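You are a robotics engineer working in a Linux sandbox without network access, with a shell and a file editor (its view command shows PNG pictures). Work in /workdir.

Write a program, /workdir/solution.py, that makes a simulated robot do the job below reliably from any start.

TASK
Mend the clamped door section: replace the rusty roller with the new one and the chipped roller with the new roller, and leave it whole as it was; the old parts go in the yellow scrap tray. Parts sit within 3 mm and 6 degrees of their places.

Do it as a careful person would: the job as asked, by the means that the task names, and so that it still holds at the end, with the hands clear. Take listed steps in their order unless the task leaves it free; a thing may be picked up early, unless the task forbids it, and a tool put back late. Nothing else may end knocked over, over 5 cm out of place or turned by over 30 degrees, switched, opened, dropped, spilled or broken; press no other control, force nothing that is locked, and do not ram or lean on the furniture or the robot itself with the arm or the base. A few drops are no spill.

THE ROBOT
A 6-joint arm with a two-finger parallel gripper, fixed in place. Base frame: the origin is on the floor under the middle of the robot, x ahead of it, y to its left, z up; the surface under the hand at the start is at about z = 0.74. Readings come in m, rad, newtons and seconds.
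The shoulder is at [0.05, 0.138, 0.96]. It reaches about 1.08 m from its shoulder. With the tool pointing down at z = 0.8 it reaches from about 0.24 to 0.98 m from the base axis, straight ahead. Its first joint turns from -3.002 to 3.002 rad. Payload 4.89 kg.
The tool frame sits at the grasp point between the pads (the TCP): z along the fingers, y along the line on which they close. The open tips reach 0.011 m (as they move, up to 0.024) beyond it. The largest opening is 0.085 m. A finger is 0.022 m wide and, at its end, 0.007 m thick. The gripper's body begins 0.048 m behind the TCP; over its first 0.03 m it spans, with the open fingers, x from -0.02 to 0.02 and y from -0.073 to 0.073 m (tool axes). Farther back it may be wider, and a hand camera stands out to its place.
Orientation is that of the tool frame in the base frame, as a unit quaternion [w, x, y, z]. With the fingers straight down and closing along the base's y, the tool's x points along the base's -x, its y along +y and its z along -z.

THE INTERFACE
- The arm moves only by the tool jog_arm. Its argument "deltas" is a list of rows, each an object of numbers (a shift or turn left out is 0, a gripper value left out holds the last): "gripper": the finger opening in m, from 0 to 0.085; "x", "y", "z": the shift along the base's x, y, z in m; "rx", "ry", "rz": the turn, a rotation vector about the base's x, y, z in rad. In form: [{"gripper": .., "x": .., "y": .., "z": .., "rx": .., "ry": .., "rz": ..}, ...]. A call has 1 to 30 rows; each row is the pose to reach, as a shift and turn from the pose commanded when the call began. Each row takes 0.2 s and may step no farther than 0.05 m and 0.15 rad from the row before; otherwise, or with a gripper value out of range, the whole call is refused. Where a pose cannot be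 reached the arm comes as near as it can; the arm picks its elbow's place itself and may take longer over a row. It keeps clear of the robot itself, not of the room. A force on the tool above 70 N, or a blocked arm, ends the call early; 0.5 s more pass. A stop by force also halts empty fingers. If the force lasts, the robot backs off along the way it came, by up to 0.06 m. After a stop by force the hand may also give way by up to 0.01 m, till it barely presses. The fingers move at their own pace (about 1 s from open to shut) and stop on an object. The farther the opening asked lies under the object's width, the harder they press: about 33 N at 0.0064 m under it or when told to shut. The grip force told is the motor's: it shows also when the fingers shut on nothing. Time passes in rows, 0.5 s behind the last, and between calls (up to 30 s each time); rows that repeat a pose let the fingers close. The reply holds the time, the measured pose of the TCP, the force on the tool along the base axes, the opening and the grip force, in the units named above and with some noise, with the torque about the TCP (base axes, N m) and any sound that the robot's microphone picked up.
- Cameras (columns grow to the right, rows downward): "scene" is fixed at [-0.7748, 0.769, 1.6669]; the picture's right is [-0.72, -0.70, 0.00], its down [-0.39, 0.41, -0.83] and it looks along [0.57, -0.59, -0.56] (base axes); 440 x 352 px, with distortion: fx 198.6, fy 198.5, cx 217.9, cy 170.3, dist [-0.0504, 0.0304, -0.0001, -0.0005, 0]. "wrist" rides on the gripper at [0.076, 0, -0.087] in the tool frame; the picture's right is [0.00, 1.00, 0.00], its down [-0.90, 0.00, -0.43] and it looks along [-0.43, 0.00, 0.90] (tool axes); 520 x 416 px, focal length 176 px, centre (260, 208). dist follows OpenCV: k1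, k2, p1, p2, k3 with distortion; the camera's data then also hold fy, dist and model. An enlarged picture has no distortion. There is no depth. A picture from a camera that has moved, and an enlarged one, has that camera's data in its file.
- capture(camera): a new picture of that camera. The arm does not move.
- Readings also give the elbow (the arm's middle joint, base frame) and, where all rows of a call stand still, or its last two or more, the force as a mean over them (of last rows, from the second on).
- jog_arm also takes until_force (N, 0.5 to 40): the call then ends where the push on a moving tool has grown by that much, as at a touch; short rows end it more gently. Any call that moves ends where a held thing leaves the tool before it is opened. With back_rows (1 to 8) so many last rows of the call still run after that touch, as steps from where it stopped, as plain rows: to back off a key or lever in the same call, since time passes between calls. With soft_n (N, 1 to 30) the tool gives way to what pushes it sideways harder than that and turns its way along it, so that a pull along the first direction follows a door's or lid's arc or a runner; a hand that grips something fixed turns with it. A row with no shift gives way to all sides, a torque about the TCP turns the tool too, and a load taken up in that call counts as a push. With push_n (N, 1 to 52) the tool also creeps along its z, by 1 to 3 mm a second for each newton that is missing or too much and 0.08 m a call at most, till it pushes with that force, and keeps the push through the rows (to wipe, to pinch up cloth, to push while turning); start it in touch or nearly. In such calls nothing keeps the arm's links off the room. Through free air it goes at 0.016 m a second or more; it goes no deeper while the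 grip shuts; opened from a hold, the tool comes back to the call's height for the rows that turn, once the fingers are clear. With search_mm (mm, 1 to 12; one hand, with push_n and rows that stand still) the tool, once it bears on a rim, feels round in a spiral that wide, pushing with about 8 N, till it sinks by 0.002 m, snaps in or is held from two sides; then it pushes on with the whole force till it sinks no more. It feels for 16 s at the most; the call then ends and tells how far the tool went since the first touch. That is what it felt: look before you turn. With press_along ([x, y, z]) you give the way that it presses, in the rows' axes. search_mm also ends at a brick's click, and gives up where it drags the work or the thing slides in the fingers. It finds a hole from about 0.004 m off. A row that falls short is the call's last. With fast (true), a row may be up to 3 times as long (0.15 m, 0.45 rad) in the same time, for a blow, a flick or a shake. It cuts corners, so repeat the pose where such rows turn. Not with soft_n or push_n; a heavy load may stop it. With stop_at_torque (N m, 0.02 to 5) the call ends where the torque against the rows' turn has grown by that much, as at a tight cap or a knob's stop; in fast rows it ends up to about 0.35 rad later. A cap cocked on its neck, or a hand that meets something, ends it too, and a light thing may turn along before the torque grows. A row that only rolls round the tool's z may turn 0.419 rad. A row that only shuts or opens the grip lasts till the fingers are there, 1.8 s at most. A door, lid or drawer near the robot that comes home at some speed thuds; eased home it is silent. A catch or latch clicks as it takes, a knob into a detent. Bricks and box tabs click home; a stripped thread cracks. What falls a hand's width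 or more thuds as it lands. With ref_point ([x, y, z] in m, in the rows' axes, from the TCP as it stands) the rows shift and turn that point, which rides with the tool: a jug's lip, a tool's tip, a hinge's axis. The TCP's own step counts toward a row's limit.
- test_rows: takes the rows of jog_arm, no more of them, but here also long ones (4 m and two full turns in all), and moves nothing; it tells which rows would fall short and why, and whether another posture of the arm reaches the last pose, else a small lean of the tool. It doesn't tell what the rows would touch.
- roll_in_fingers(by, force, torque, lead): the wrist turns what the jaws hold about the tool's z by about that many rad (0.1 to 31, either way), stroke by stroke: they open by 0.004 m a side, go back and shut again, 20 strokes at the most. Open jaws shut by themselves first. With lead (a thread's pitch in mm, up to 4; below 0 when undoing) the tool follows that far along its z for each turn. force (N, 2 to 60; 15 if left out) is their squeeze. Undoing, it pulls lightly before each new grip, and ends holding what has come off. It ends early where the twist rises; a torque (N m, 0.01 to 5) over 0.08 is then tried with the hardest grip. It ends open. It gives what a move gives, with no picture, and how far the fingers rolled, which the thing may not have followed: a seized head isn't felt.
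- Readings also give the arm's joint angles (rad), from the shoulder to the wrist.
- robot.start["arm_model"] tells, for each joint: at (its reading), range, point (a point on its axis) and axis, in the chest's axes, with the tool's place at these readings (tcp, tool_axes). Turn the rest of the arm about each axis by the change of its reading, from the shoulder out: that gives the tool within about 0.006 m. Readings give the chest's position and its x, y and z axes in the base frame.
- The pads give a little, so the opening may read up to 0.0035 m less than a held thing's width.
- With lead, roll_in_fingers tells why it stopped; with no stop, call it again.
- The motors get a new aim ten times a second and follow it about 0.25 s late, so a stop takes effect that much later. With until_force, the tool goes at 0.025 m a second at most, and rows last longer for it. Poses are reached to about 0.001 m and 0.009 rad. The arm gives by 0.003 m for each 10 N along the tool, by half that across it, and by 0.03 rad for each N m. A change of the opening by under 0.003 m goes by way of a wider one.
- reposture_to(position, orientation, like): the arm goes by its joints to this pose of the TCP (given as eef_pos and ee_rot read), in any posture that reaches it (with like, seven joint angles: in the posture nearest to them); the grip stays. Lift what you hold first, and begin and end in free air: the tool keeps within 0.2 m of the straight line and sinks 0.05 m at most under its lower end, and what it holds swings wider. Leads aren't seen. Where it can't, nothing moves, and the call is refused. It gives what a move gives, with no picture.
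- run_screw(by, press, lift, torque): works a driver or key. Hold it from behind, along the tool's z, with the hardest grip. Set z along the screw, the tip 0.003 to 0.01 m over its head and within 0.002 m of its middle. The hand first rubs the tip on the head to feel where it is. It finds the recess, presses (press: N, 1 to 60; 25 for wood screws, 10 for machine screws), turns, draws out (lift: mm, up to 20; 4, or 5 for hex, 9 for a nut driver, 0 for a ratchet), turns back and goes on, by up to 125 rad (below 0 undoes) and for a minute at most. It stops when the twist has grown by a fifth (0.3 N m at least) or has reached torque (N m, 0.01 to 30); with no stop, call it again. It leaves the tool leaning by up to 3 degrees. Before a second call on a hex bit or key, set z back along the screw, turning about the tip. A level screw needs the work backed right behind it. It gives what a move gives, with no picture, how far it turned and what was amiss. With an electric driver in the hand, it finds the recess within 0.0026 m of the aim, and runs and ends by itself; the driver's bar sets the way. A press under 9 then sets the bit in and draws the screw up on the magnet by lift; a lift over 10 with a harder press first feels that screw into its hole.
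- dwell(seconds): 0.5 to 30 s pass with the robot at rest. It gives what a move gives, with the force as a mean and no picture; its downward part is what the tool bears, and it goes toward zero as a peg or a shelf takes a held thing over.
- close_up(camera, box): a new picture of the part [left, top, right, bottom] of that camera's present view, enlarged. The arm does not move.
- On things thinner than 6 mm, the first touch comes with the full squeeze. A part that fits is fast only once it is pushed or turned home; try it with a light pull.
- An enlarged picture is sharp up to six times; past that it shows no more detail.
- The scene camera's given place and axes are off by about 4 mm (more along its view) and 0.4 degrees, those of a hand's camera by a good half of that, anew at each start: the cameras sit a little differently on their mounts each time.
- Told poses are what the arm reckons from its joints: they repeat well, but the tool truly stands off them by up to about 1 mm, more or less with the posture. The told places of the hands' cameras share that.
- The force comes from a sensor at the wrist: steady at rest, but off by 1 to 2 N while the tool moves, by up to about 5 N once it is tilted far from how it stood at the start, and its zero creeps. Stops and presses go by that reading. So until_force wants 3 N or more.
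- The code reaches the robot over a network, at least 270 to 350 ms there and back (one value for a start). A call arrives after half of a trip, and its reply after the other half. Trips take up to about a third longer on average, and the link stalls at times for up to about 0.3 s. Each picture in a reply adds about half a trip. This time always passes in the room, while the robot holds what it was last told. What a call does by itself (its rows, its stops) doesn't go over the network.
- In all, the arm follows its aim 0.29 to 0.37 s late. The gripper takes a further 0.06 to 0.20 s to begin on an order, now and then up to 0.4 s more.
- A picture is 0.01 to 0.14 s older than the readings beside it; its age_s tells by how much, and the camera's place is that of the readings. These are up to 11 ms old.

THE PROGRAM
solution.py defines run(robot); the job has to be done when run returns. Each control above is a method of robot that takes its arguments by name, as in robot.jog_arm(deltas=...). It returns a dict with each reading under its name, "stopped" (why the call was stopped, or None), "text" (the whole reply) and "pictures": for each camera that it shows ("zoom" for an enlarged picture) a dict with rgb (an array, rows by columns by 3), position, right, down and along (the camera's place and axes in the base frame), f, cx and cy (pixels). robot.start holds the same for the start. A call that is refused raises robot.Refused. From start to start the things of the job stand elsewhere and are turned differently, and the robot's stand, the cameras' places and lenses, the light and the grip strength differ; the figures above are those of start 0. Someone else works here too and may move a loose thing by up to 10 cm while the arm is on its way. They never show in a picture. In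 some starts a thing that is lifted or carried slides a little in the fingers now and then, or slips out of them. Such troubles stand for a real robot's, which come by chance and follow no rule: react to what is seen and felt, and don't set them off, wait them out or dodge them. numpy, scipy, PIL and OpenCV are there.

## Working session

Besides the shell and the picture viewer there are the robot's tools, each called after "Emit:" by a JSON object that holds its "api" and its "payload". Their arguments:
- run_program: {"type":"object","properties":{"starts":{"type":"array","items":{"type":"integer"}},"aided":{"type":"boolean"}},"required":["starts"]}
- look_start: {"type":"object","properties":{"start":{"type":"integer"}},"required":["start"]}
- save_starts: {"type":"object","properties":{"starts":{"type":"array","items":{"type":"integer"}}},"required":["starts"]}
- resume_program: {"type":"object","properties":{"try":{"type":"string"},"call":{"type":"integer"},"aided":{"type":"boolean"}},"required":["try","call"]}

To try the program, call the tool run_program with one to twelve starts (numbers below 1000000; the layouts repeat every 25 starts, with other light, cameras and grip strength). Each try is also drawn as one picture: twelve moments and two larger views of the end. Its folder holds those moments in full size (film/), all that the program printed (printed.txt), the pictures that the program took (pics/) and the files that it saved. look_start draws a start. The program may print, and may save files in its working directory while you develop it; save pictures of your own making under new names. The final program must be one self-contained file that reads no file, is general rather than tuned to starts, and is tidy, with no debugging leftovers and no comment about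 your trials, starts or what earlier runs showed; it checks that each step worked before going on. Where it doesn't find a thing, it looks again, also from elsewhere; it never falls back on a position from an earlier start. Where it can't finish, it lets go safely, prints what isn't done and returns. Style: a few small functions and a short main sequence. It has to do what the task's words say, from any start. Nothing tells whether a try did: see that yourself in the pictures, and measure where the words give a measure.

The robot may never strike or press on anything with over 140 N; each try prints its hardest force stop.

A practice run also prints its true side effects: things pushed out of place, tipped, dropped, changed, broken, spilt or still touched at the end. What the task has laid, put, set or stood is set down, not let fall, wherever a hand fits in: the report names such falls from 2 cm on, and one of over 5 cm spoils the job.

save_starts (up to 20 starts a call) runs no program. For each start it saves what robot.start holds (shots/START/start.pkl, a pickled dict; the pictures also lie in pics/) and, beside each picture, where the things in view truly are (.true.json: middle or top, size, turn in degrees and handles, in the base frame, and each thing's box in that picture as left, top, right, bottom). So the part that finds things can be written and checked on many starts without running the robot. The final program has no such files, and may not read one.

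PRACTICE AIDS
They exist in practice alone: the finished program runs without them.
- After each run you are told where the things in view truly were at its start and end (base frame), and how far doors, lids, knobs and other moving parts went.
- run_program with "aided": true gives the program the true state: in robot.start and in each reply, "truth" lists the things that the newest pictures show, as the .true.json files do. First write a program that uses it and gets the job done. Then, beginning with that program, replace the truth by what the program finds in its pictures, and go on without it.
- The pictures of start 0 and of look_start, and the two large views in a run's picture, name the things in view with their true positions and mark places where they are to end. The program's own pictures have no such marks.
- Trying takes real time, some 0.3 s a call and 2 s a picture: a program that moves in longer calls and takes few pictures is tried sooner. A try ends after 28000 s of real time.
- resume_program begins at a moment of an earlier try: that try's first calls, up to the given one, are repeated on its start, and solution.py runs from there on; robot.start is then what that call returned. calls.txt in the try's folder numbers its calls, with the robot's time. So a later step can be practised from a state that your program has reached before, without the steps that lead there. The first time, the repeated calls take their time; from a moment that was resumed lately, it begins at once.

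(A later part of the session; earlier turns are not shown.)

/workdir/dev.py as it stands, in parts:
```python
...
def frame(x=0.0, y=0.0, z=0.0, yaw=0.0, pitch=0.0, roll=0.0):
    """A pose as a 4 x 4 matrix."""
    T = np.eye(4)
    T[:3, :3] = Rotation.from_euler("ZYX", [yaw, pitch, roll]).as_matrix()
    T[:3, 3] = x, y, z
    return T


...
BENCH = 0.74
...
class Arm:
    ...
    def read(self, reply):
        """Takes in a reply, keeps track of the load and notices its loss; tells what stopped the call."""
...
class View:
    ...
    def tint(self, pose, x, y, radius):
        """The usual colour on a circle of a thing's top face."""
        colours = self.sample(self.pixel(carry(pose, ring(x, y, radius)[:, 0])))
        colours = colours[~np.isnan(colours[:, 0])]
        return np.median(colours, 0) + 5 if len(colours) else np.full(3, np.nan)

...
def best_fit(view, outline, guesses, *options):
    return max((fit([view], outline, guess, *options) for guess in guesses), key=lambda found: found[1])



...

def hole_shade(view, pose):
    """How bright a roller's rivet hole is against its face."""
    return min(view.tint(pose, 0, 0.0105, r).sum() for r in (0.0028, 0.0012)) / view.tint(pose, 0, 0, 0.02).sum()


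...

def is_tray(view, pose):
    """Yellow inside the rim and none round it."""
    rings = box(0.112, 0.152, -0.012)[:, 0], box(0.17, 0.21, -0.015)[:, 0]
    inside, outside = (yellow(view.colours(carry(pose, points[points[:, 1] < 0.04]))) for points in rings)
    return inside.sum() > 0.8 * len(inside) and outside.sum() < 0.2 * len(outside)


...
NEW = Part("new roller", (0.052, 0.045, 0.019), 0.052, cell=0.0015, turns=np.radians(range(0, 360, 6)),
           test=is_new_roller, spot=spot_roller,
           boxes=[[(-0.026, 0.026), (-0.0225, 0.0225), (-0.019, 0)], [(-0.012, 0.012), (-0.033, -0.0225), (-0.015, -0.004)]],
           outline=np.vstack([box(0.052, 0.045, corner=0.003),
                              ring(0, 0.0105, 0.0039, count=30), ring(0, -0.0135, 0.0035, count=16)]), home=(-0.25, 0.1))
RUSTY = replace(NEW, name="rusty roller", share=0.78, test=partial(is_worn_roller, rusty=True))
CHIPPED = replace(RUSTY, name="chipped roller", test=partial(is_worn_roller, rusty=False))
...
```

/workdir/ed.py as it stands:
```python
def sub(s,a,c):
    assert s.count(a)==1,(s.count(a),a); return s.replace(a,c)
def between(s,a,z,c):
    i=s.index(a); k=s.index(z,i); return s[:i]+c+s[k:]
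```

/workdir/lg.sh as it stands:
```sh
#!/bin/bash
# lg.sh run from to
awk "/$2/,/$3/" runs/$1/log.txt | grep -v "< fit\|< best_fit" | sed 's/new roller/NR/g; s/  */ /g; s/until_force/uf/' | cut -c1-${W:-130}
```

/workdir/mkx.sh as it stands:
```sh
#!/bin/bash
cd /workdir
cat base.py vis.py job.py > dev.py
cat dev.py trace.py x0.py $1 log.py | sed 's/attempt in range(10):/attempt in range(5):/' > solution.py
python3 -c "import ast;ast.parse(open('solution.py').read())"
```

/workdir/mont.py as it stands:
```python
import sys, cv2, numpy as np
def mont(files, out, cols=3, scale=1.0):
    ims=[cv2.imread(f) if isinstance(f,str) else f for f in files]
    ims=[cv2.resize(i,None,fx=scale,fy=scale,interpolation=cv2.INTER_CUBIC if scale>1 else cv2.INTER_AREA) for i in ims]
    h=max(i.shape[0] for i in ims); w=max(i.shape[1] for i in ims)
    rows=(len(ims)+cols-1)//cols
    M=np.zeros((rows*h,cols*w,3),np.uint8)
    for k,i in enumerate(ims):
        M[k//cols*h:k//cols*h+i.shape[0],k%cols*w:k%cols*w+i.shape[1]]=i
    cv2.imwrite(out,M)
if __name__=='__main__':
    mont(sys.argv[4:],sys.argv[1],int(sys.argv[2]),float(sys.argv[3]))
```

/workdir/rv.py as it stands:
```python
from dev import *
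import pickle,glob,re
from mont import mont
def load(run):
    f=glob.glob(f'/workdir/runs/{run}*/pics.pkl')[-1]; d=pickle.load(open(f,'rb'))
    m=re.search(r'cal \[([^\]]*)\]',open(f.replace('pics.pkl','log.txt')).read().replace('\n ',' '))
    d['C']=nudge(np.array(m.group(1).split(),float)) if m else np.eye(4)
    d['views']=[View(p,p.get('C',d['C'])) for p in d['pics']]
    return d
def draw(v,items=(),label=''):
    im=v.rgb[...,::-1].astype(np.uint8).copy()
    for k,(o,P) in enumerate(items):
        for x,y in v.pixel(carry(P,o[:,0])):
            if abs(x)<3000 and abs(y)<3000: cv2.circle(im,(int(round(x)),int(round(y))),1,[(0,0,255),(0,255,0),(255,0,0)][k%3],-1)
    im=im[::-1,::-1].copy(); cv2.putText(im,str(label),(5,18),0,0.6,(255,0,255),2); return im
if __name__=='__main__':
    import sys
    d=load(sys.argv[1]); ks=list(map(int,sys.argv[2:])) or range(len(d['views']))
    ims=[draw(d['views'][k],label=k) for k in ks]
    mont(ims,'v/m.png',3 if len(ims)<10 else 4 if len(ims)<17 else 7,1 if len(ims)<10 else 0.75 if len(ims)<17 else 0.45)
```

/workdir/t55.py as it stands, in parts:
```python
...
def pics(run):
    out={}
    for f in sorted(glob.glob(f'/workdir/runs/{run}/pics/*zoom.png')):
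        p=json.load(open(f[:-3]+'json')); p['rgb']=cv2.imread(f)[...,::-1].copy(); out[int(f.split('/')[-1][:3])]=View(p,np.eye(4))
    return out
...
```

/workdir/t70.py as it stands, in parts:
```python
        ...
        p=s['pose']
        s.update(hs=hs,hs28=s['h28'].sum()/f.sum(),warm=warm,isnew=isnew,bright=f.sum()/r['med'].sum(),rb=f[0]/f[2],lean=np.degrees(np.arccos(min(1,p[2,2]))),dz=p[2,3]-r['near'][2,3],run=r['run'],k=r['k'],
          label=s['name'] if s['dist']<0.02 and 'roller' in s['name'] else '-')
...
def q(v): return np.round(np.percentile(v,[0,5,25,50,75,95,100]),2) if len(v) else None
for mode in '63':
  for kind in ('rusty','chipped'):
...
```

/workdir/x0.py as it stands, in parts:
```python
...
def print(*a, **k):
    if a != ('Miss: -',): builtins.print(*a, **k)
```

```bash
cd /workdir && cat > t74.py <<'EOF'
from rv import *
import glob,collections
close=[]
for run in [f.split('/')[1] for f in sorted(glob.glob('runs/0[345]*/pics.pkl'))]:
    try: d=load(run)
    except Exception: continue
    for k,(v,P) in enumerate(zip(d['views'],d['pics'])):
        if v.f>500 and P.get('truth') and not P.get('load'):
            for t in P['truth']:
                if t['name'] in('rusty roller','chipped roller') and 'centre' in t and t['centre'][2]<0.755 and np.linalg.norm(P['T'][:3,3]-t['centre'])<0.075 and not 8<(t.get('tilt') or 0)<172:
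                    p,s=best_fit(v,NEW.outline,[frame(*t['centre'][:2],BENCH+0.019,np.radians(t['yaw']+a))@frame(y=y) for a in (0,90,180,270) for y in (0,0.005)],0.003)
                    f=v.tint(p,0,0,0.02); a=v.tint(p,0,-0.0135,0.0015)
                    close.append((run,k,t['name'][:3],round(s,2),'hs %.2f'%hole_shade(v,p),'warm %.2f'%((a[0]/a[2])/(f[0]/f[2])),'rb %.2f'%(f[0]/f[2]),np.round(f.sum()/np.percentile(v.rgb.sum(2),[50,60,70,80]),2)))
for c in close[::2]: print(*c)
EOF
time python3 t74.py
cat > t75.py <<'EOF'
exec(open('t70.py').read().split("for mode in '63'")[0].replace("bright=f.sum()/r['med'].sum()","bright=f.sum()/r['pc']"))
tilt=lambda s:8<(s['tilt'] or 0)<172
for i,pc in enumerate((50,60,70,80)):
  for kind in ('rusty','chipped'):
    c=[s for s in rows if s['mode']=='6' and s['share']>0.8 and s['hs']<0.62 and s['warm']<1.2 and (s['rb']>1.4)==(kind=='rusty')]
    print(pc,kind,'true',q([s['bright'][i] for s in c if s['label'].startswith(kind)]),'false',np.sort(np.round([s['bright'][i] for s in c if not s['label'].startswith(kind)],2)))
EOF
python3 t75.py
```

```text
035_start173 18 rus 0.66 hs 0.29 warm 0.94 rb 2.01 [0.72 0.63 0.57 0.54]
036_start176 30 rus 0.94 hs 0.31 warm 0.90 rb 2.16 [0.47 0.42 0.4  0.38]
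037_start175 63 chi 0.93 hs 0.20 warm 1.04 rb 0.90 [0.51 0.43 0.37 0.32]
037_start176 35 chi 0.93 hs 0.22 warm 1.01 rb 1.04 [0.51 0.46 0.43 0.41]
037_start177 31 chi 0.95 hs 0.19 warm 1.02 rb 0.88 [0.5  0.45 0.42 0.39]
037_start177 64 chi 0.97 hs 0.22 warm 1.00 rb 0.90 [0.51 0.43 0.37 0.34]
046_start209 23 rus 0.94 hs 0.26 warm 0.97 rb 1.75 [0.45 0.37 0.34 0.33]
052_start104 32 rus 0.68 hs 0.91 warm 0.94 rb 2.18 [0.51 0.43 0.39 0.37]
052_start118 24 rus 0.95 hs 0.29 warm 0.97 rb 2.13 [0.47 0.42 0.38 0.37]
052_start118 41 rus 0.97 hs 0.33 warm 0.97 rb 2.08 [0.46 0.39 0.36 0.35]
052_start118 58 rus 0.88 hs 0.30 warm 0.93 rb 2.02 [0.48 0.41 0.38 0.37]
052_start118 75 rus 0.95 hs 0.31 warm 0.94 rb 1.99 [0.49 0.41 0.38 0.37]
052_start119 66 rus 0.95 hs 0.31 warm 0.93 rb 2.00 [0.49 0.41 0.38 0.37]
052_start119 83 rus 0.95 hs 0.32 warm 0.91 rb 2.08 [0.49 0.41 0.38 0.37]
052_start119 106 rus 0.9 hs 0.34 warm 0.90 rb 2.05 [0.49 0.42 0.39 0.37]
052_start136 51 rus 0.91 hs 0.25 warm 0.94 rb 2.13 [0.49 0.43 0.38 0.36]
052_start136 68 rus 0.87 hs 0.35 warm 0.93 rb 2.13 [0.51 0.42 0.38 0.37]
053_start104 31 rus 0.84 hs 0.30 warm 0.95 rb 2.26 [0.5  0.42 0.38 0.37]
053_start107 33 rus 0.96 hs 0.31 warm 0.94 rb 2.23 [0.46 0.39 0.36 0.35]
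053_start107 49 rus 0.94 hs 0.34 warm 0.98 rb 2.26 [0.46 0.39 0.36 0.35]
053_start107 70 rus 0.93 hs 0.33 warm 0.90 rb 2.24 [0.48 0.41 0.38 0.37]
053_start107 87 rus 0.92 hs 0.28 warm 1.00 rb 2.20 [0.45 0.38 0.34 0.33]
50 rusty true [0.37 0.39 0.43 0.44 0.46 0.49 0.49] false [0.64 0.64 0.66 0.67 0.68 0.71]
50 chipped true [0.37 0.38 0.39 0.44 0.48 0.54 0.59] false [0.25 0.26 0.26 0.26 0.26 0.27 0.3  0.32 0.33 0.36 0.36 0.64 0.66 0.69
 0.73 0.76 0.76 0.78 0.79 0.81 0.82 0.85 0.88 0.9  0.95 0.97 1.05 1.15]
60 rusty true [0.36 0.38 0.42 0.43 0.44 0.47 0.47] false [0.63 0.63 0.65 0.65 0.67 0.7 ]
60 chipped true [0.36 0.37 0.39 0.42 0.46 0.53 0.58] false [0.24 0.25 0.25 0.25 0.25 0.26 0.3  0.31 0.32 0.33 0.35 0.62 0.64 0.67
 0.71 0.73 0.74 0.76 0.77 0.79 0.79 0.83 0.87 0.88 0.93 0.95 0.98 1.12]
70 rusty true [0.35 0.37 0.4  0.41 0.43 0.45 0.46] false [0.61 0.62 0.64 0.64 0.66 0.69]
70 chipped true [0.35 0.37 0.38 0.41 0.45 0.51 0.57] false [0.24 0.24 0.25 0.25 0.25 0.26 0.29 0.3  0.32 0.32 0.34 0.6  0.63 0.66
 0.69 0.71 0.72 0.74 0.75 0.77 0.77 0.82 0.85 0.86 0.91 0.93 0.94 1.1 ]
80 rusty true [0.34 0.37 0.4  0.41 0.42 0.44 0.44] false [0.6  0.62 0.63 0.63 0.65 0.68]
80 chipped true [0.35 0.36 0.37 0.4  0.44 0.5  0.56] false [0.23 0.24 0.24 0.24 0.24 0.25 0.28 0.3  0.3  0.31 0.34 0.59 0.62 0.64
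 0.68 0.7  0.7  0.72 0.73 0.75 0.76 0.81 0.83 0.85 0.89 0.91 0.91 1.07]
real	0m16.891s
user	0m11.846s
sys	0m3.989s
```

```bash
cd /workdir && cat > t76.py <<'EOF'
exec(open('t70.py').read().split("for mode in '63'")[0])
near={(r['run'],r['k']):r['near'] for r in R}
for lo,hi in ((0,0.04),(0.04,0.1),(0.1,0.16),(0.16,0.4)):
    v=[s for s in rows if s['mode']=='3' and s['label'].startswith('new') and s['share']>0.85 and s['z']<0.755 and lo<=np.linalg.norm(s['pose'][:2,3]-near[s['run'],s['k']][:2,3])<hi]
    print(lo,hi,len(v),'warm',q([s['warm'] for s in v]),'hs',q([s['hs'] for s in v]),'hs28',q([s['hs28'] for s in v]),'chroma',q([s['face'].max()/s['face'].min() for s in v]))
    for s in sorted(v,key=lambda s:s['warm'])[:5]: print('    ',s['run'],s['k'],'%.2f'%s['warm'],s['face'],s['axle'])
EOF
python3 t76.py
```

```text
0 0.04 72 warm [1.47 1.62 1.74 1.87 1.94 2.   2.1 ] hs [0.13 0.21 0.27 0.29 0.32 0.36 0.41] hs28 [0.22 0.28 0.34 0.4  0.46 0.5  0.61] chroma [1.02 1.02 1.04 1.06 1.09 1.13 1.14]
     034_start174 8 1.47 [235.31543 233.23145 221.48438] [234.14062 211.41895 150.0625 ]
     034_start171 8 1.60 [204.99805 213.07227 220.00098] [207.72656 193.12354 138.95117]
     042_start124 9 1.61 [212.84668 238.46777 241.01562] [212.2207  212.8164  149.27539]
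     035_start171 8 1.62 [205.18652 213.25    220.84375] [209.46484 194.49658 138.92432]
     051_start115 40 1.62 [254.74658 258.8877  258.53027] [257.02832 250.03467 160.54541]
0.04 0.1 41 warm [1.32 1.43 1.67 1.83 1.93 2.01 2.09] hs [0.05 0.17 0.27 0.3  0.33 0.37 0.41] hs28 [0.18 0.24 0.37 0.43 0.47 0.55 0.63] chroma [1.02 1.03 1.04 1.05 1.07 1.12 1.19]
     059_start112 70 1.32 [245.5     251.78516 256.33984] [252.19824 252.21338 199.34473]
     059_start117 55 1.42 [202.38672 215.07568 223.25293] [218.31104 212.07227 169.83594]
     034_start174 25 1.43 [253.58594 247.18506 240.95508] [254.60498 241.28125 168.78125]
     032_start157 16 1.47 [166.92578 170.98047 167.9668 ] [175.2373  161.0625  119.84375]
     030_start163 55 1.53 [244.47363 249.21973 243.93652] [250.73438 246.74805 163.87744]
0.1 0.16 77 warm [1.23 1.39 1.53 1.7  1.86 1.99 2.04] hs [0.12 0.18 0.26 0.3  0.34 0.41 0.43] hs28 [0.19 0.26 0.37 0.47 0.57 0.65 0.66] chroma [1.   1.02 1.04 1.06 1.09 1.12 1.18]
     044_start112 116 1.23 [255.32422 257.30273 259.48242] [254.59082 255.43066 210.97168]
     044_start112 64 1.23 [254.89795 256.9375  258.7036 ] [254.57031 255.63184 209.8164 ]
     044_start112 143 1.24 [249.53564 252.46826 254.55273] [251.29492 251.9414  206.0039 ]
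     051_start117 29 1.34 [176.56934 188.19434 193.36719] [175.94336 172.61035 143.9707 ]
     051_start100 11 1.40 [243.69043 250.      251.7124 ] [245.79785 249.16113 181.52051]
0.16 0.4 72 warm [1.43 1.48 1.66 1.85 1.94 2.08 2.14] hs [0.18 0.2  0.25 0.28 0.33 0.39 0.4 ] hs28 [0.22 0.3  0.38 0.44 0.53 0.63 0.68] chroma [1.02 1.04 1.07 1.09 1.1  1.12 1.16]
     037_start175 59 1.43 [115.4375  125.40625 121.81201] [119.88623  116.546875  88.71484 ]
     052_start104 58 1.44 [174.3125  171.19092 157.33203] [176.5752  156.125   110.94043]
     052_start104 106 1.47 [171.42285 169.07324 155.04785] [169.04297 152.05176 103.98535]
     036_start175 30 1.48 [109.71826 118.76465 115.62695] [115.88574 112.4375   82.55664]
     053_start104 28 1.48 [182.5039  181.07178 165.72656] [183.41211 163.48828 112.40234]
```

```bash
cd /workdir && python3 - <<'EOF'
from ed import *
s=open('job.py').read()
s=between(s,'def hole_shade(','def is_tray(','''def roller_marks(view, pose):
    """The colour of a roller's face, and against it how bright its rivet hole and how brassy its axle is."""
    face, axle = view.tint(pose, 0, 0, 0.02), view.tint(pose, 0, -0.0135, 0.0015)
    hole = min(view.tint(pose, 0, 0.0105, radius).sum() for radius in (0.0028, 0.0012))
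    return face, hole / face.sum(), (axle[0] / axle[2]) / (face[0] / face[2])


def is_new_roller(view, pose):
    """Bare metal, with a dark rivet hole and a brass axle."""
    face, hole, brass = roller_marks(view, pose)
    return face.max() < 1.4 * face.min() and hole < 0.55 and 1.35 < brass < 3


def is_worn_roller(view, pose, rusty):
    """Far duller than the bench, with a dark rivet hole and no brass."""
    face, hole, brass = roller_marks(view, pose)
    dull = 0.28 < face.sum() / np.percentile(view.rgb.sum(2), 70) < 0.6
    return dull and hole < 0.62 and brass < 1.2 and (face[0] > 1.4 * face[2]) == rusty


''')
s=sub(s,'name="rusty roller", share=0.78','name="rusty roller", share=0.8')
open('job.py','w').write(s)
EOF
cat base.py vis.py job.py > dev.py
cat > t77.py <<'EOF'
from rv import *
import glob,collections
def q(v): return np.round(np.percentile(v,[0,1,5,25,50,75,95,99,100]),2) if len(v) else None
close=[]
for run in [f.split('/')[1] for f in sorted(glob.glob('runs/0[345]*/pics.pkl'))]:
    try: d=load(run)
    except Exception: continue
    for k,(v,P) in enumerate(zip(d['views'],d['pics'])):
        if v.f>500 and P.get('truth') and not P.get('load'):
            for t in P['truth']:
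                if t['name']=='new roller' and 'centre' in t and t['centre'][2]<0.755 and np.linalg.norm(P['T'][:3,3]-t['centre'])<0.09 and not 8<(t.get('tilt') or 0)<172:
                    p,s=best_fit(v,NEW.outline,[frame(*t['centre'][:2],BENCH+0.019,np.radians(t['yaw']+a))@frame(y=y) for a in (0,180) for y in (0,0.005)],0.003)
                    f,h,b=roller_marks(v,p)
                    if s>0.85: close.append((run,k,s,h,b,f.max()/f.min()))
print(len(close))
for i in (3,4,5): print(q([c[i] for c in close]))
print([c for c in close if c[3]>0.5 or c[4]<1.5])
EOF
time python3 t77.py
cat > t78.py <<'EOF'
exec(open('t70.py').read().split("for mode in '63'")[0])
tilt=lambda s:8<(s['tilt'] or 0)<172
for name,f in (('old',lambda s:s['hs28']<0.62 and 1.5<s['warm']<3),('new',lambda s:s['hs']<0.55 and 1.35<s['warm']<3)):
  for mode in '36':
    c=[s for s in rows if s['mode']==mode and s['share']>0.55 and s['face'].max()<1.4*s['face'].min() and f(s)]
    print(name,mode,collections.Counter('tilt' if s['label'].startswith('new') and tilt(s) else 'flat' if s['label'].startswith('new') else 'other' for s in c),[(s['run'],s['k'],round(s['share'],2)) for s in c if not s['label'].startswith('new')])
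EOF
python3 t78.py
```

```text
133
[0.12 0.22 0.35 0.39 0.41 0.43 0.5  0.56 0.58]
[nan nan nan nan nan nan nan nan nan]
[1.03 1.03 1.04 1.06 1.08 1.1  1.11 1.17 1.18]
[('036_start175', 19, np.float64(0.9594914305443857), np.float32(0.5187318), np.float32(2.2096174), np.float32(1.0714985)), ('036_start177', 19, np.float64(0.9507054347617954), np.float32(0.56275594), np.float32(2.2146049), np.float32(1.1081797)), ('037_start176', 69, np.float64(0.9259505926393995), np.float32(0.5153749), np.float32(2.230088), np.float32(1.078913)), ('037_start177', 19, np.float64(0.9139428980210248), np.float32(0.5613294), np.float32(2.2095127), np.float32(1.1050906)), ('045_start200', 19, np.float64(0.9852262010761336), np.float32(0.51594067), np.float32(2.2507277), np.float32(1.0772421)), ('046_start203', 39, np.float64(0.9446369245940563), np.float32(0.58481437), np.float32(2.2148001), np.float32(1.1092958)), ('051_start115', 15, np.float64(0.9286643383549709), np.float32(0.5479753), np.float32(2.1559587), np.float32(1.0599697))]
old 3 Counter({'flat': 234, 'tilt': 13, 'other': 4}) [('045_start209', 11, np.float64(0.7)), ('045_start209', 27, np.float64(0.74)), ('052_start119', 29, np.float64(0.62)), ('052_start119', 49, np.float64(0.64))]
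old 6 Counter({'flat': 233, 'tilt': 23, 'other': 4}) [('045_start209', 11, np.float64(0.73)), ('052_start119', 29, np.float64(0.62)), ('052_start119', 49, np.float64(0.65)), ('059_start117', 155, np.float64(0.59))]
new 3 Counter({'flat': 263, 'tilt': 30, 'other': 3}) [('052_start119', 29, np.float64(0.62)), ('052_start119', 49, np.float64(0.64)), ('059_start117', 155, np.float64(0.56))]
new 6 Counter({'flat': 264, 'tilt': 32, 'other': 3}) [('052_start119', 29, np.float64(0.62)), ('052_start119', 49, np.float64(0.65)), ('059_start117', 155, np.float64(0.59))]
real	0m19.438s
user	0m14.715s
sys	0m4.077s
```

```bash
cd /workdir && python3 - <<'EOF'
from ed import *
s=open('job.py').read()
s=between(s,'def roller_marks(','def is_tray(','''def roller_marks(view, pose):
    """The colour of a roller's face, whether its rivet hole shows dark, and how brassy its axle is against the face."""
    face, axle = view.tint(pose, 0, 0, 0.02), view.tint(pose, 0, -0.0135, 0.0015)
    hole = min(view.tint(pose, 0, 0.0105, radius).sum() for radius in (0.0028, 0.0012))
    return face, hole < 0.62 * face.sum(), (axle[0] / axle[2]) / (face[0] / face[2])


def is_new_roller(view, pose):
    """Bare metal with a brass axle."""
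    face, holed, brass = roller_marks(view, pose)
    return holed and face.max() < 1.4 * face.min() and 1.35 < brass < 3


def is_worn_roller(view, pose, rusty):
    """Far duller than the bench, with no brass."""
    face, holed, brass = roller_marks(view, pose)
    dull = 0.28 < face.sum() / np.percentile(view.rgb.sum(2), 70) < 0.6
    return holed and dull and brass < 1.2 and (face[0] > 1.4 * face[2]) == rusty


''')
open('job.py','w').write(s)
EOF
./mkx.sh e16.py
```

```text
(no output)
```

Emit:
{"api": "run_program", "payload": {"starts": [117,101,105,112], "aided": true}}

```text
start 117: the program ran to its end; ended at 958 s after 441 calls; force stops 1, the hardest at 70 N; side effects: none; picture: runs/060_start117/film.png
truly, at the start (base frame, m): new roller middle [0.424, 0.759, 0.749], turned 87.0 degrees; new roller middle [0.305, 0.842, 0.749], turned 162.0 degrees; cover strip middle [0.534, 0.506, 0.799], turned -45.0 degrees; rusty roller middle [0.41, 0.615, 0.777], turned -45.0 degrees; chipped roller middle [0.643, 0.382, 0.777], turned -45.0 degrees; yellow scrap tray top [0.804, 0.286, 0.744], turned -45.0 degrees; chipped roller wheel middle [0.633, 0.372, 0.777], turned to 0.0 degrees (shut 0.0, open 360.0); rusty roller wheel middle [0.4, 0.605, 0.777], turned to 0.0 degrees (shut 0.0, open 360.0); yellow scrap tray middle [0.804, 0.286, 0.755], turned -45.0 degrees; leaflet middle [0.729, 0.652, 0.875], turned -37.0 degrees
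truly, at the end (base frame, m): new roller middle [0.386, 0.375, 0.749], turned 174.0 degrees; new roller middle [0.548, 0.308, 0.749], turned -45.0 degrees; push rivet middle [0.417, 0.622, 0.784], turned -45.0 degrees; push rivet middle [0.65, 0.389, 0.784], turned -45.0 degrees; cover strip middle [0.357, 0.327, 0.747], turned -39.0 degrees; rusty roller middle [0.41, 0.615, 0.777], turned -45.0 degrees; chipped roller middle [0.643, 0.382, 0.777], turned -45.0 degrees; new roller wheel middle [0.538, 0.298, 0.749], turned to 144.3 degrees (shut 0.0, open 360.0); chipped roller wheel middle [0.633, 0.372, 0.777], turned to 0.0 degrees (shut 0.0, open 360.0); new roller wheel middle [0.388, 0.388, 0.749], turned to 54.2 degrees (shut 0.0, open 360.0); yellow scrap tray middle [0.804, 0.286, 0.755], turned -45.0 degrees; rusty roller wheel middle [0.4, 0.605, 0.777], turned to 0.0 degrees (shut 0.0, open 360.0); leaflet middle [0.729, 0.652, 0.875], turned -37.0 degrees
truly, parts that move: chipped roller wheel turns from 0 (shut) to 360 (open) degrees: 0 at the start, 0 to 0 on the way, 0 at the end; rusty roller wheel turns from 0 (shut) to 360 (open) degrees: 0 at the start, 0 to 0 on the way, 0 at the end; new roller wheel turns from 0 (shut) to 360 (open) degrees: 0 at the start, -8.4 to 144.4 on the way, 144.3 at the end; new roller wheel turns from 0 (shut) to 360 (open) degrees: 0 at the start, 0 to 0 on the way, 0 at the end; new roller wheel turns from 0 (shut) to 360 (open) degrees: 0 at the start, 0 to 0 on the way, 0 at the end; new roller wheel turns from 0 (shut) to 360 (open) degrees: 56 at the start, 56 to 56 on the way, 56 at the end; new roller wheel turns from 0 (shut) to 360 (open) degrees: 5.5 at the start, 5.5 to 5.5 on the way, 5.5 at the end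; new roller wheel turns from 0 (shut) to 360 (open) degrees: -0.4 at the start, -0.4 to -0.4 on the way, -0.4 at the end
0 pic 20 (-175, -198, 19, 'yaw', 136, 'tilt', 16)   calls 38
1 pic 29 (-5, -211, 18, 'yaw', 219, 'tilt', 24)   calls 62
2 pic 50 (187, -216, 24, 'yaw', -54, 'tilt', 0)   calls 35
3 pic 58 (26, -254, 24, 'yaw', -43, 'tilt', 0) Miss: the new roller could not be laid ready
Miss: the new roller is stuck
  calls 129
4 pic 81 (31, -225, 26, 'yaw', 61, 'tilt', 6)   calls 49

start 101: the program ran to its end; ended at 703 s after 326 calls; force stops 0; side effects: none; picture: runs/060_start101/film.png
truly, at the start (base frame, m): new roller middle [0.464, 0.772, 0.749], turned 149.0 degrees; new roller middle [0.564, 0.753, 0.749], turned -135.0 degrees; cover strip middle [0.64, 0.541, 0.799], turned -45.0 degrees; rusty roller middle [0.516, 0.65, 0.777], turned -45.0 degrees; chipped roller middle [0.749, 0.417, 0.777], turned -45.0 degrees; yellow scrap tray top [0.944, 0.396, 0.744], turned -50.0 degrees; rusty roller wheel middle [0.506, 0.641, 0.777], turned to 0.0 degrees (shut 0.0, open 360.0); chipped roller wheel middle [0.74, 0.407, 0.777], turned to 0.0 degrees (shut 0.0, open 360.0)
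truly, at the end (base frame, m): new roller middle [0.464, 0.772, 0.749], turned 149.0 degrees; new roller middle [0.564, 0.753, 0.749], turned -135.0 degrees; cover strip middle [0.467, 0.379, 0.747], turned -47.0 degrees; rusty roller middle [0.516, 0.65, 0.777], turned -45.0 degrees; chipped roller middle [0.697, 0.3, 0.749], turned -45.0 degrees; yellow scrap tray top [0.944, 0.396, 0.744], turned -50.0 degrees; chipped roller wheel middle [0.687, 0.291, 0.749], turned to -28.5 degrees (shut 0.0, open 360.0); yellow scrap tray middle [0.944, 0.396, 0.755], turned -50.0 degrees
truly, parts that move: rusty roller wheel turns from 0 (shut) to 360 (open) degrees: 0 at the start, 0 to 0 on the way, 0 at the end; chipped roller wheel turns from 0 (shut) to 360 (open) degrees: 0 at the start, -28.5 to 36.7 on the way, -28.5 at the end; new roller wheel turns from 0 (shut) to 360 (open) degrees: 0 at the start, 0 to 0 on the way, 0 at the end; new roller wheel turns from 0 (shut) to 360 (open) degrees: 0 at the start, 0 to 0 on the way, 0 at the end; new roller wheel turns from 0 (shut) to 360 (open) degrees: 0 at the start, 0 to 0 on the way, 0 at the end
0 pic 14 (-171, -196, 18, 'yaw', 35, 'tilt', 16)   calls 37
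1 pic 23 (-6, -205, 20, 'yaw', -123, 'tilt', 19)   calls 38
2 pic 32 (167, -207, 20, 'yaw', 58, 'tilt', 20)   calls 64
3 pic 46 (41, -212, 20, 'yaw', 36, 'tilt', 19)   calls 37
4 pic 55 (83, -193, 9, 'yaw', -128, 'tilt', 0)   calls 37

start 105: the program ran to its end; ended at 1573 s after 738 calls; force stops 0; side effects: none; picture: runs/060_start105/film.png
truly, at the start (base frame, m): new roller middle [0.375, 0.719, 0.749], turned -152.0 degrees; new roller middle [0.495, 0.712, 0.749], turned 150.0 degrees; cover strip middle [0.605, 0.435, 0.799], turned -45.0 degrees; rusty roller middle [0.48, 0.544, 0.777], turned -45.0 degrees; chipped roller middle [0.714, 0.311, 0.777], turned -45.0 degrees; yellow scrap tray top [0.899, 0.233, 0.744], turned -6.0 degrees
truly, at the end (base frame, m): new roller middle [0.375, 0.719, 0.749], turned -152.0 degrees; new roller middle [0.495, 0.712, 0.749], turned 150.0 degrees; cover strip middle [0.42, 0.261, 0.747], turned -55.0 degrees; rusty roller middle [0.48, 0.544, 0.777], turned -45.0 degrees; chipped roller middle [0.545, 0.129, 0.759], turned -31.0 degrees; yellow scrap tray top [0.899, 0.233, 0.744], turned -6.0 degrees; axle cap middle [0.308, 0.845, 0.747], turned -45.0 degrees; knurled nut middle [0.273, 0.892, 0.746], turned -45.0 degrees; grease tub middle [0.481, 0.891, 0.775], turned -33.0 degrees; end block middle [0.29, 0.779, 0.752], turned -42.0 degrees; spacer ring middle [0.243, 0.815, 0.744], turned -45.0 degrees; sweeper brush middle [0.219, 0.941, 0.751], turned -49.0 degrees; grooved wheel middle [0.204, 0.868, 0.746], turned -45.0 degrees; new roller wheel middle [0.369, 0.731, 0.749], turned to 0.0 degrees (shut 0.0, open 360.0); side plate middle [0.156, 0.8, 0.751],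 turned -45.0 degrees; flanged bush middle [0.151, 0.907, 0.747], turned -45.0 degrees
truly, parts that move: chipped roller wheel turns from 0 (shut) to 360 (open) degrees: 0 at the start, -1 to 1.6 on the way, 1.6 at the end; rusty roller wheel turns from 0 (shut) to 360 (open) degrees: 0 at the start, 0 to 0 on the way, 0 at the end; new roller wheel turns from 0 (shut) to 360 (open) degrees: 0 at the start, 0 to 0 on the way, 0 at the end; new roller wheel turns from 0 (shut) to 360 (open) degrees: 0 at the start, 0 to 0 on the way, 0 at the end; new roller wheel turns from 0 (shut) to 360 (open) degrees: 0 at the start, 0 to 0 on the way, 0 at the end
0 pic 14 (-166, -208, 20, 'yaw', 32, 'tilt', 21) Miss: the chipped roller is not in the fingers
Miss: the chipped roller slipped out of the fingers
Miss: the chipped roller is not where it was
  calls 138
1 pic 43 (73, -224, 21, 'yaw', -57, 'tilt', 22) Miss: no chipped roller was found
Miss: the chipped roller is not in the fingers
  calls 170
2 pic 109 (173, -260, 19, 'yaw', 14, 'tilt', 19) Miss: no chipped roller was found
Miss: no chipped roller was found
Miss: no chipped roller was found
Miss: no chipped roller was found

start 112: the program ran to its end; ended at 666 s after 311 calls; force stops 0; side effects: none; picture: runs/060_start112/film.png
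truly, at the start (base frame, m): new roller middle [0.586, 0.736, 0.749], turned -12.0 degrees; new roller middle [0.478, 0.523, 0.749], turned -8.0 degrees; cover strip middle [0.64, 0.541, 0.799], turned -45.0 degrees; rusty roller middle [0.516, 0.65, 0.777], turned -45.0 degrees; chipped roller middle [0.749, 0.417, 0.777], turned -45.0 degrees; yellow scrap tray top [0.861, 0.331, 0.744], turned -41.0 degrees; side plate middle [0.191, 0.906, 0.751], turned -45.0 degrees; plate rest middle [0.191, 0.906, 0.745], turned -45.0 degrees; end block middle [0.325, 0.885, 0.752], turned -42.0 degrees; rusty roller wheel middle [0.506, 0.641, 0.777], turned to 0.0 degrees (shut 0.0, open 360.0); spacer ring middle [0.278, 0.921, 0.744], turned -45.0 degrees
truly, at the end (base frame, m): new roller middle [0.586, 0.736, 0.749], turned -12.0 degrees; new roller middle [0.478, 0.523, 0.749], turned -8.0 degrees; push rivet middle [0.383, 0.713, 0.763], turned -45.0 degrees; push rivet middle [0.756, 0.425, 0.784], turned -45.0 degrees; cover strip middle [0.475, 0.418, 0.747], turned -47.0 degrees; rusty roller middle [0.621, 0.248, 0.749], turned 127.0 degrees; chipped roller middle [0.749, 0.417, 0.777], turned -45.0 degrees; yellow scrap tray top [0.861, 0.331, 0.744], turned -41.0 degrees; rusty roller wheel middle [0.632, 0.256, 0.749], turned to -7.9 degrees (shut 0.0, open 360.0); chipped roller wheel middle [0.739, 0.408, 0.777], turned to 0.0 degrees (shut 0.0, open 360.0); yellow scrap tray middle [0.861, 0.331, 0.755], turned -41.0 degrees; new roller wheel middle [0.476, 0.51, 0.749], turned to 0.0 degrees (shut 0.0, open 360.0)
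truly, parts that move: rusty roller wheel turns from 0 (shut) to 360 (open) degrees: 0 at the start, -8.7 to 33.5 on the way, -7.9 at the end; new roller wheel turns from 0 (shut) to 360 (open) degrees: 0 at the start, 0 to 0 on the way, 0 at the end; chipped roller wheel turns from 0 (shut) to 360 (open) degrees: 0 at the start, 0 to 0 on the way, 0 at the end; new roller wheel turns from 0 (shut) to 360 (open) degrees: 0 at the start, 0 to 0 on the way, 0 at the end; new roller wheel turns from 0 (shut) to 360 (open) degrees: 0 at the start, 0 to 0 on the way, 0 at the end
0 pic 13 (-167, -200, 19, 'yaw', 31, 'tilt', 18)   calls 63
1 pic 26 (54, -216, 24, 'yaw', -40, 'tilt', 0)   calls 87
2 pic 43 (185, -217, 21, 'yaw', 133, 'tilt', 20) Miss: the rusty roller is not in the fingers
Miss: the rusty roller is not in the fingers
Miss: the rusty roller is not in the fingers
Miss: the rusty roller is not in the fingers
```

```bash
cd /workdir && W=150 ./lg.sh 060_start112 "== drop 2" "zzz" | grep -v "> has_room\|> locate\|> free_place" | head -90
```

```text
== drop 2
#234 t513 jog 20 (0.1835 -0.2179 1.0401 y-0.1) lean0 F(-0.1 0.1 -0.1) w0.0852 
#235 pic43
#236 t515 jog 3 (0.1836 -0.2178 1.0400 y-0.1) lean0 F(-0.4 0.0 0.4) w0.0852 
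> let_go
> take_loose_roller rusty roller(0.1518 -0.2379 0.7733 y134.1) (-0.1650 -0.0105 0.7870 y0.0)
 #237 t517 jog 6 (0.0102 -0.2313 1.0398 y2.4) lean0 F(0.1 -0.0 0.4) w0.0852 
 #238 pic44
 #239 t521 jog 5 (0.1520 -0.2384 1.0401 y0.0) lean0 F(-0.3 0.0 0.6) w0.0852 
 #240 pic45
 #241 t524 jog 3 (0.1885 -0.2187 1.0396 y0.0) lean0 F(-0.4 -0.2 0.4) w0.0852 
 #242 pic46
 #243 t527 jog 2 (0.1893 -0.2183 1.0396 y0.0) lean0 F(-0.3 -0.1 0.4) w0.0852 
 #244 pic47
 #245 t529 jog 3 (0.1517 -0.2378 1.0402 y0.0) lean0 F(0.1 0.3 0.7) w0.0852 
 #246 pic48
 #247 t531 jog 3 (0.2008 -0.2307 1.0399 y0.0) lean0 F(-0.3 -0.1 1.0) w0.0852 
 #248 pic49
 < locate rusty roller(0.1995 -0.2180 0.7590 y84.6)
 > lay_ready rusty roller(0.1888 -0.2181 0.7590 y132.2) rusty roller(0.1995 -0.2180 0.7590 y84.6) -0.1650 [0 -0.8000 0.8000 -1.6000 1.6000]
 #249 t535 jog 9 (-0.0832 -0.1798 1.0390 y0.0) lean0 F(-0.4 -0.1 0.4) w0.0852 
 #250 pic50
 < free_place (-0.2100 -0.1300 0.7590 y-0.0)
 #251 t539 jog 9 (0.1974 -0.2483 0.9264 y-5.3) lean9 F(-0.3 0.3 0.5) w0.0691 
 > take rusty roller(0.1995 -0.2180 0.7590 y84.6) rel[-0.0396 0. 0.008 ]lean9 False 0.0692
 #252 t540 jog 3 (0.1968 -0.2481 0.8521 y-5.1) lean9 F(-0.4 0.6 1.0) w0.0691 
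 #253 t542 jog 2 (0.1967 -0.2485 0.8266 y-5.8) lean8 F(0.1 0.2 0.8) w0.0691 
 #254 t547 jog 22 uf=6 (0.1960 -0.2574 0.7669 y-5.2) lean8 F(-0.1 0.1 1.0) w0.0691 
 #255 t550 jog 3 (0.1959 -0.2573 0.7670 y-5.2) lean8 F(-0.2 0.4 0.9) w0.0000 
 ! take Miss('the rusty roller is not in the fingers')
 ! lay_ready Miss('the rusty roller is not in the fingers')
! take_loose_roller Miss('the rusty roller is not in the fingers')
#256 t552 jog 3 (0.1959 -0.2573 0.7670 y-5.2) lean8 F(-0.1 0.3 1.0) w0.0139 
#257 t554 jog 4 (0.1958 -0.2572 0.8523 y-5.2) lean8 F(-0.6 0.0 0.0) w0.0139 
> let_go
> take_loose_roller rusty roller(0.1995 -0.2180 0.7590 y84.6) (-0.1650 -0.0105 0.7870 y0.0)
 #258 t555 jog 2 (0.1957 -0.2574 0.8924 y-5.2) lean8 F(0.1 -0.0 0.7) w0.0139 
 #259 t558 jog 7 (0.0096 -0.2300 1.0399 y2.3) lean0 F(-0.5 -0.1 0.4) w0.0139 
 #260 pic51
 #261 t562 jog 6 (0.1998 -0.2179 1.0396 y0.0) lean0 F(-0.3 -0.3 0.5) w0.0139 
 #262 pic52
 < locate rusty roller(0.1947 -0.2137 0.7590 y136.3)
 > lay_ready rusty roller(0.1947 -0.2137 0.7590 y136.3) rusty roller(0.1947 -0.2137 0.7590 y136.3) -0.1650 [0 -0.8000 0.8000 -1.6000 1.6000]
 #263 t567 jog 9 (-0.0833 -0.1801 1.0389 y0.0) lean0 F(0.1 0.1 0.3) w0.0139 
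 #264 pic53
 < free_place (0.0300 -0.0900 0.7590 y0.0)
 #265 t571 jog 9 (0.2154 -0.1926 0.9245 y-43.8) lean0 F(-0.3 0.1 0.3) w0.0737 
 > take rusty roller(0.1947 -0.2137 0.7590 y136.3) rel[-0. -0.0291 0.0061]lean0 False 0.0730
 #266 t572 jog 3 (0.2146 -0.1926 0.8521 y-43.8) lean0 F(-0.5 0.1 0.6) w0.0737 
 #267 t574 jog 2 (0.2144 -0.1926 0.8252 y-43.8) lean0 F(0.2 0.4 0.7) w0.0737 
 #268 t579 jog 22 uf=6 (0.2150 -0.1928 0.7652 y-43.8) lean0 F(-0.2 0.4 0.5) w0.0737 
 #269 t582 jog 3 (0.2151 -0.1927 0.7655 y-43.8) lean0 F(-0.1 0.6 0.6) w0.0000 
 ! take Miss('the rusty roller is not in the fingers')
 ! lay_ready Miss('the rusty roller is not in the fingers')
! take_loose_roller Miss('the rusty roller is not in the fingers')
#270 t584 jog 3 (0.2151 -0.1927 0.7655 y-43.8) lean0 F(-0.1 0.5 0.7) w0.0139 
#271 t586 jog 4 (0.2150 -0.1925 0.8520 y-43.8) lean0 F(-0.4 0.5 0.6) w0.0139 
> let_go
> take_loose_roller rusty roller(0.1947 -0.2137 0.7590 y136.3) (-0.1650 -0.0105 0.7870 y0.0)
 #272 t587 jog 3 (0.2148 -0.1930 0.8926 y-43.8) lean0 F(-0.3 0.1 0.3) w0.0139 
 #273 t590 jog 8 (0.0103 -0.2313 1.0401 y2.4) lean0 F(-0.1 0.4 0.9) w0.0139 
 #274 pic54
 #275 t595 jog 6 (0.1948 -0.2136 1.0400 y0.1) lean0 F(-0.2 0.4 0.7) w0.0139 
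 #276 pic55
 #277 t597 jog 2 (0.1832 -0.2215 1.0400 y0.1) lean0 F(0.1 0.3 0.8) w0.0139 
 #278 pic56
 #279 t600 jog 2 (0.1945 -0.2138 1.0398 y0.1) lean0 F(-0.4 0.1 0.8) w0.0139 
 #280 pic57
 < locate rusty roller(0.1955 -0.2376 0.7590 y43.2)
 > lay_ready rusty roller(0.1829 -0.2223 0.7590 y176.2) rusty roller(0.1955 -0.2376 0.7590 y43.2) -0.1650 [0 -0.8000 0.8000 -1.6000 1.6000]
 #281 t604 jog 9 (-0.0825 -0.1797 1.0389 y0.1) lean0 F(-0.1 0.4 0.6) w0.0139 
 #282 pic58
 < free_place (0.0600 -0.1100 0.7590 y0.0)
 #283 t609 jog 15 (0.2054 -0.2487 0.9219 y42.9) lean0 F(-0.5 0.8 0.8) w0.0852 
 > take rusty roller(0.1955 -0.2376 0.7590 y43.2) rel[ 0. -0.0142 0.0027]lean0 False 0.0850
 #284 t611 jog 3 (0.2046 -0.2479 0.8524 y42.9) lean0 F(-0.3 0.1 1.2) w0.0852 
 #285 t612 jog 2 (0.2052 -0.2475 0.8215 y43.4) lean0 F(-0.1 0.1 1.1) w0.0852 
 #286 t618 jog 21 uf=6 (0.2055 -0.2481 0.7618 y43.4) lean0 F(-0.1 0.4 0.7) w0.0852 
 #287 t621 jog 3 (0.2053 -0.2477 0.7639 y43.0) lean0 F(-0.7 -0.7 7.7) w0.0000 
 ! take Miss('the rusty roller is not in the fingers')
 ! lay_ready Miss('the rusty roller is not in the fingers')
! take_loose_roller Miss('the rusty roller is not in the fingers')
#288 t623 jog 3 (0.2053 -0.2476 0.7644 y43.0) lean0 F(-0.1 0.6 1.7) w0.0139 
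#289 t625 jog 4 (0.2045 -0.2483 0.8520 y43.0) lean0 F(-0.4 0.5 0.2) w0.0139 
> let_go
> take_loose_roller rusty roller(0.1955 -0.2376 0.7590 y43.2) (-0.1650 -0.0105 0.7870 y0.0)
 #290 t626 jog 3 (0.2048 -0.2483 0.8920 y43.0) lean0 F(-0.2 0.2 0.1) w0.0139 
 #291 t630 jog 12 (0.0106 -0.2303 1.0397 y2.4) lean0 F(0.1 -0.1 0.8) w0.0139 
 #292 pic59
 #293 t634 jog 6 (0.1957 -0.2376 1.0399 y-0.1) lean0 F(-0.7 0.4 1.0) w0.0139 
```

```bash
cd /workdir && python3 rv.py 060_start112 43 44 45 46 47 48 49 50 51
```

```text
(no output)
```

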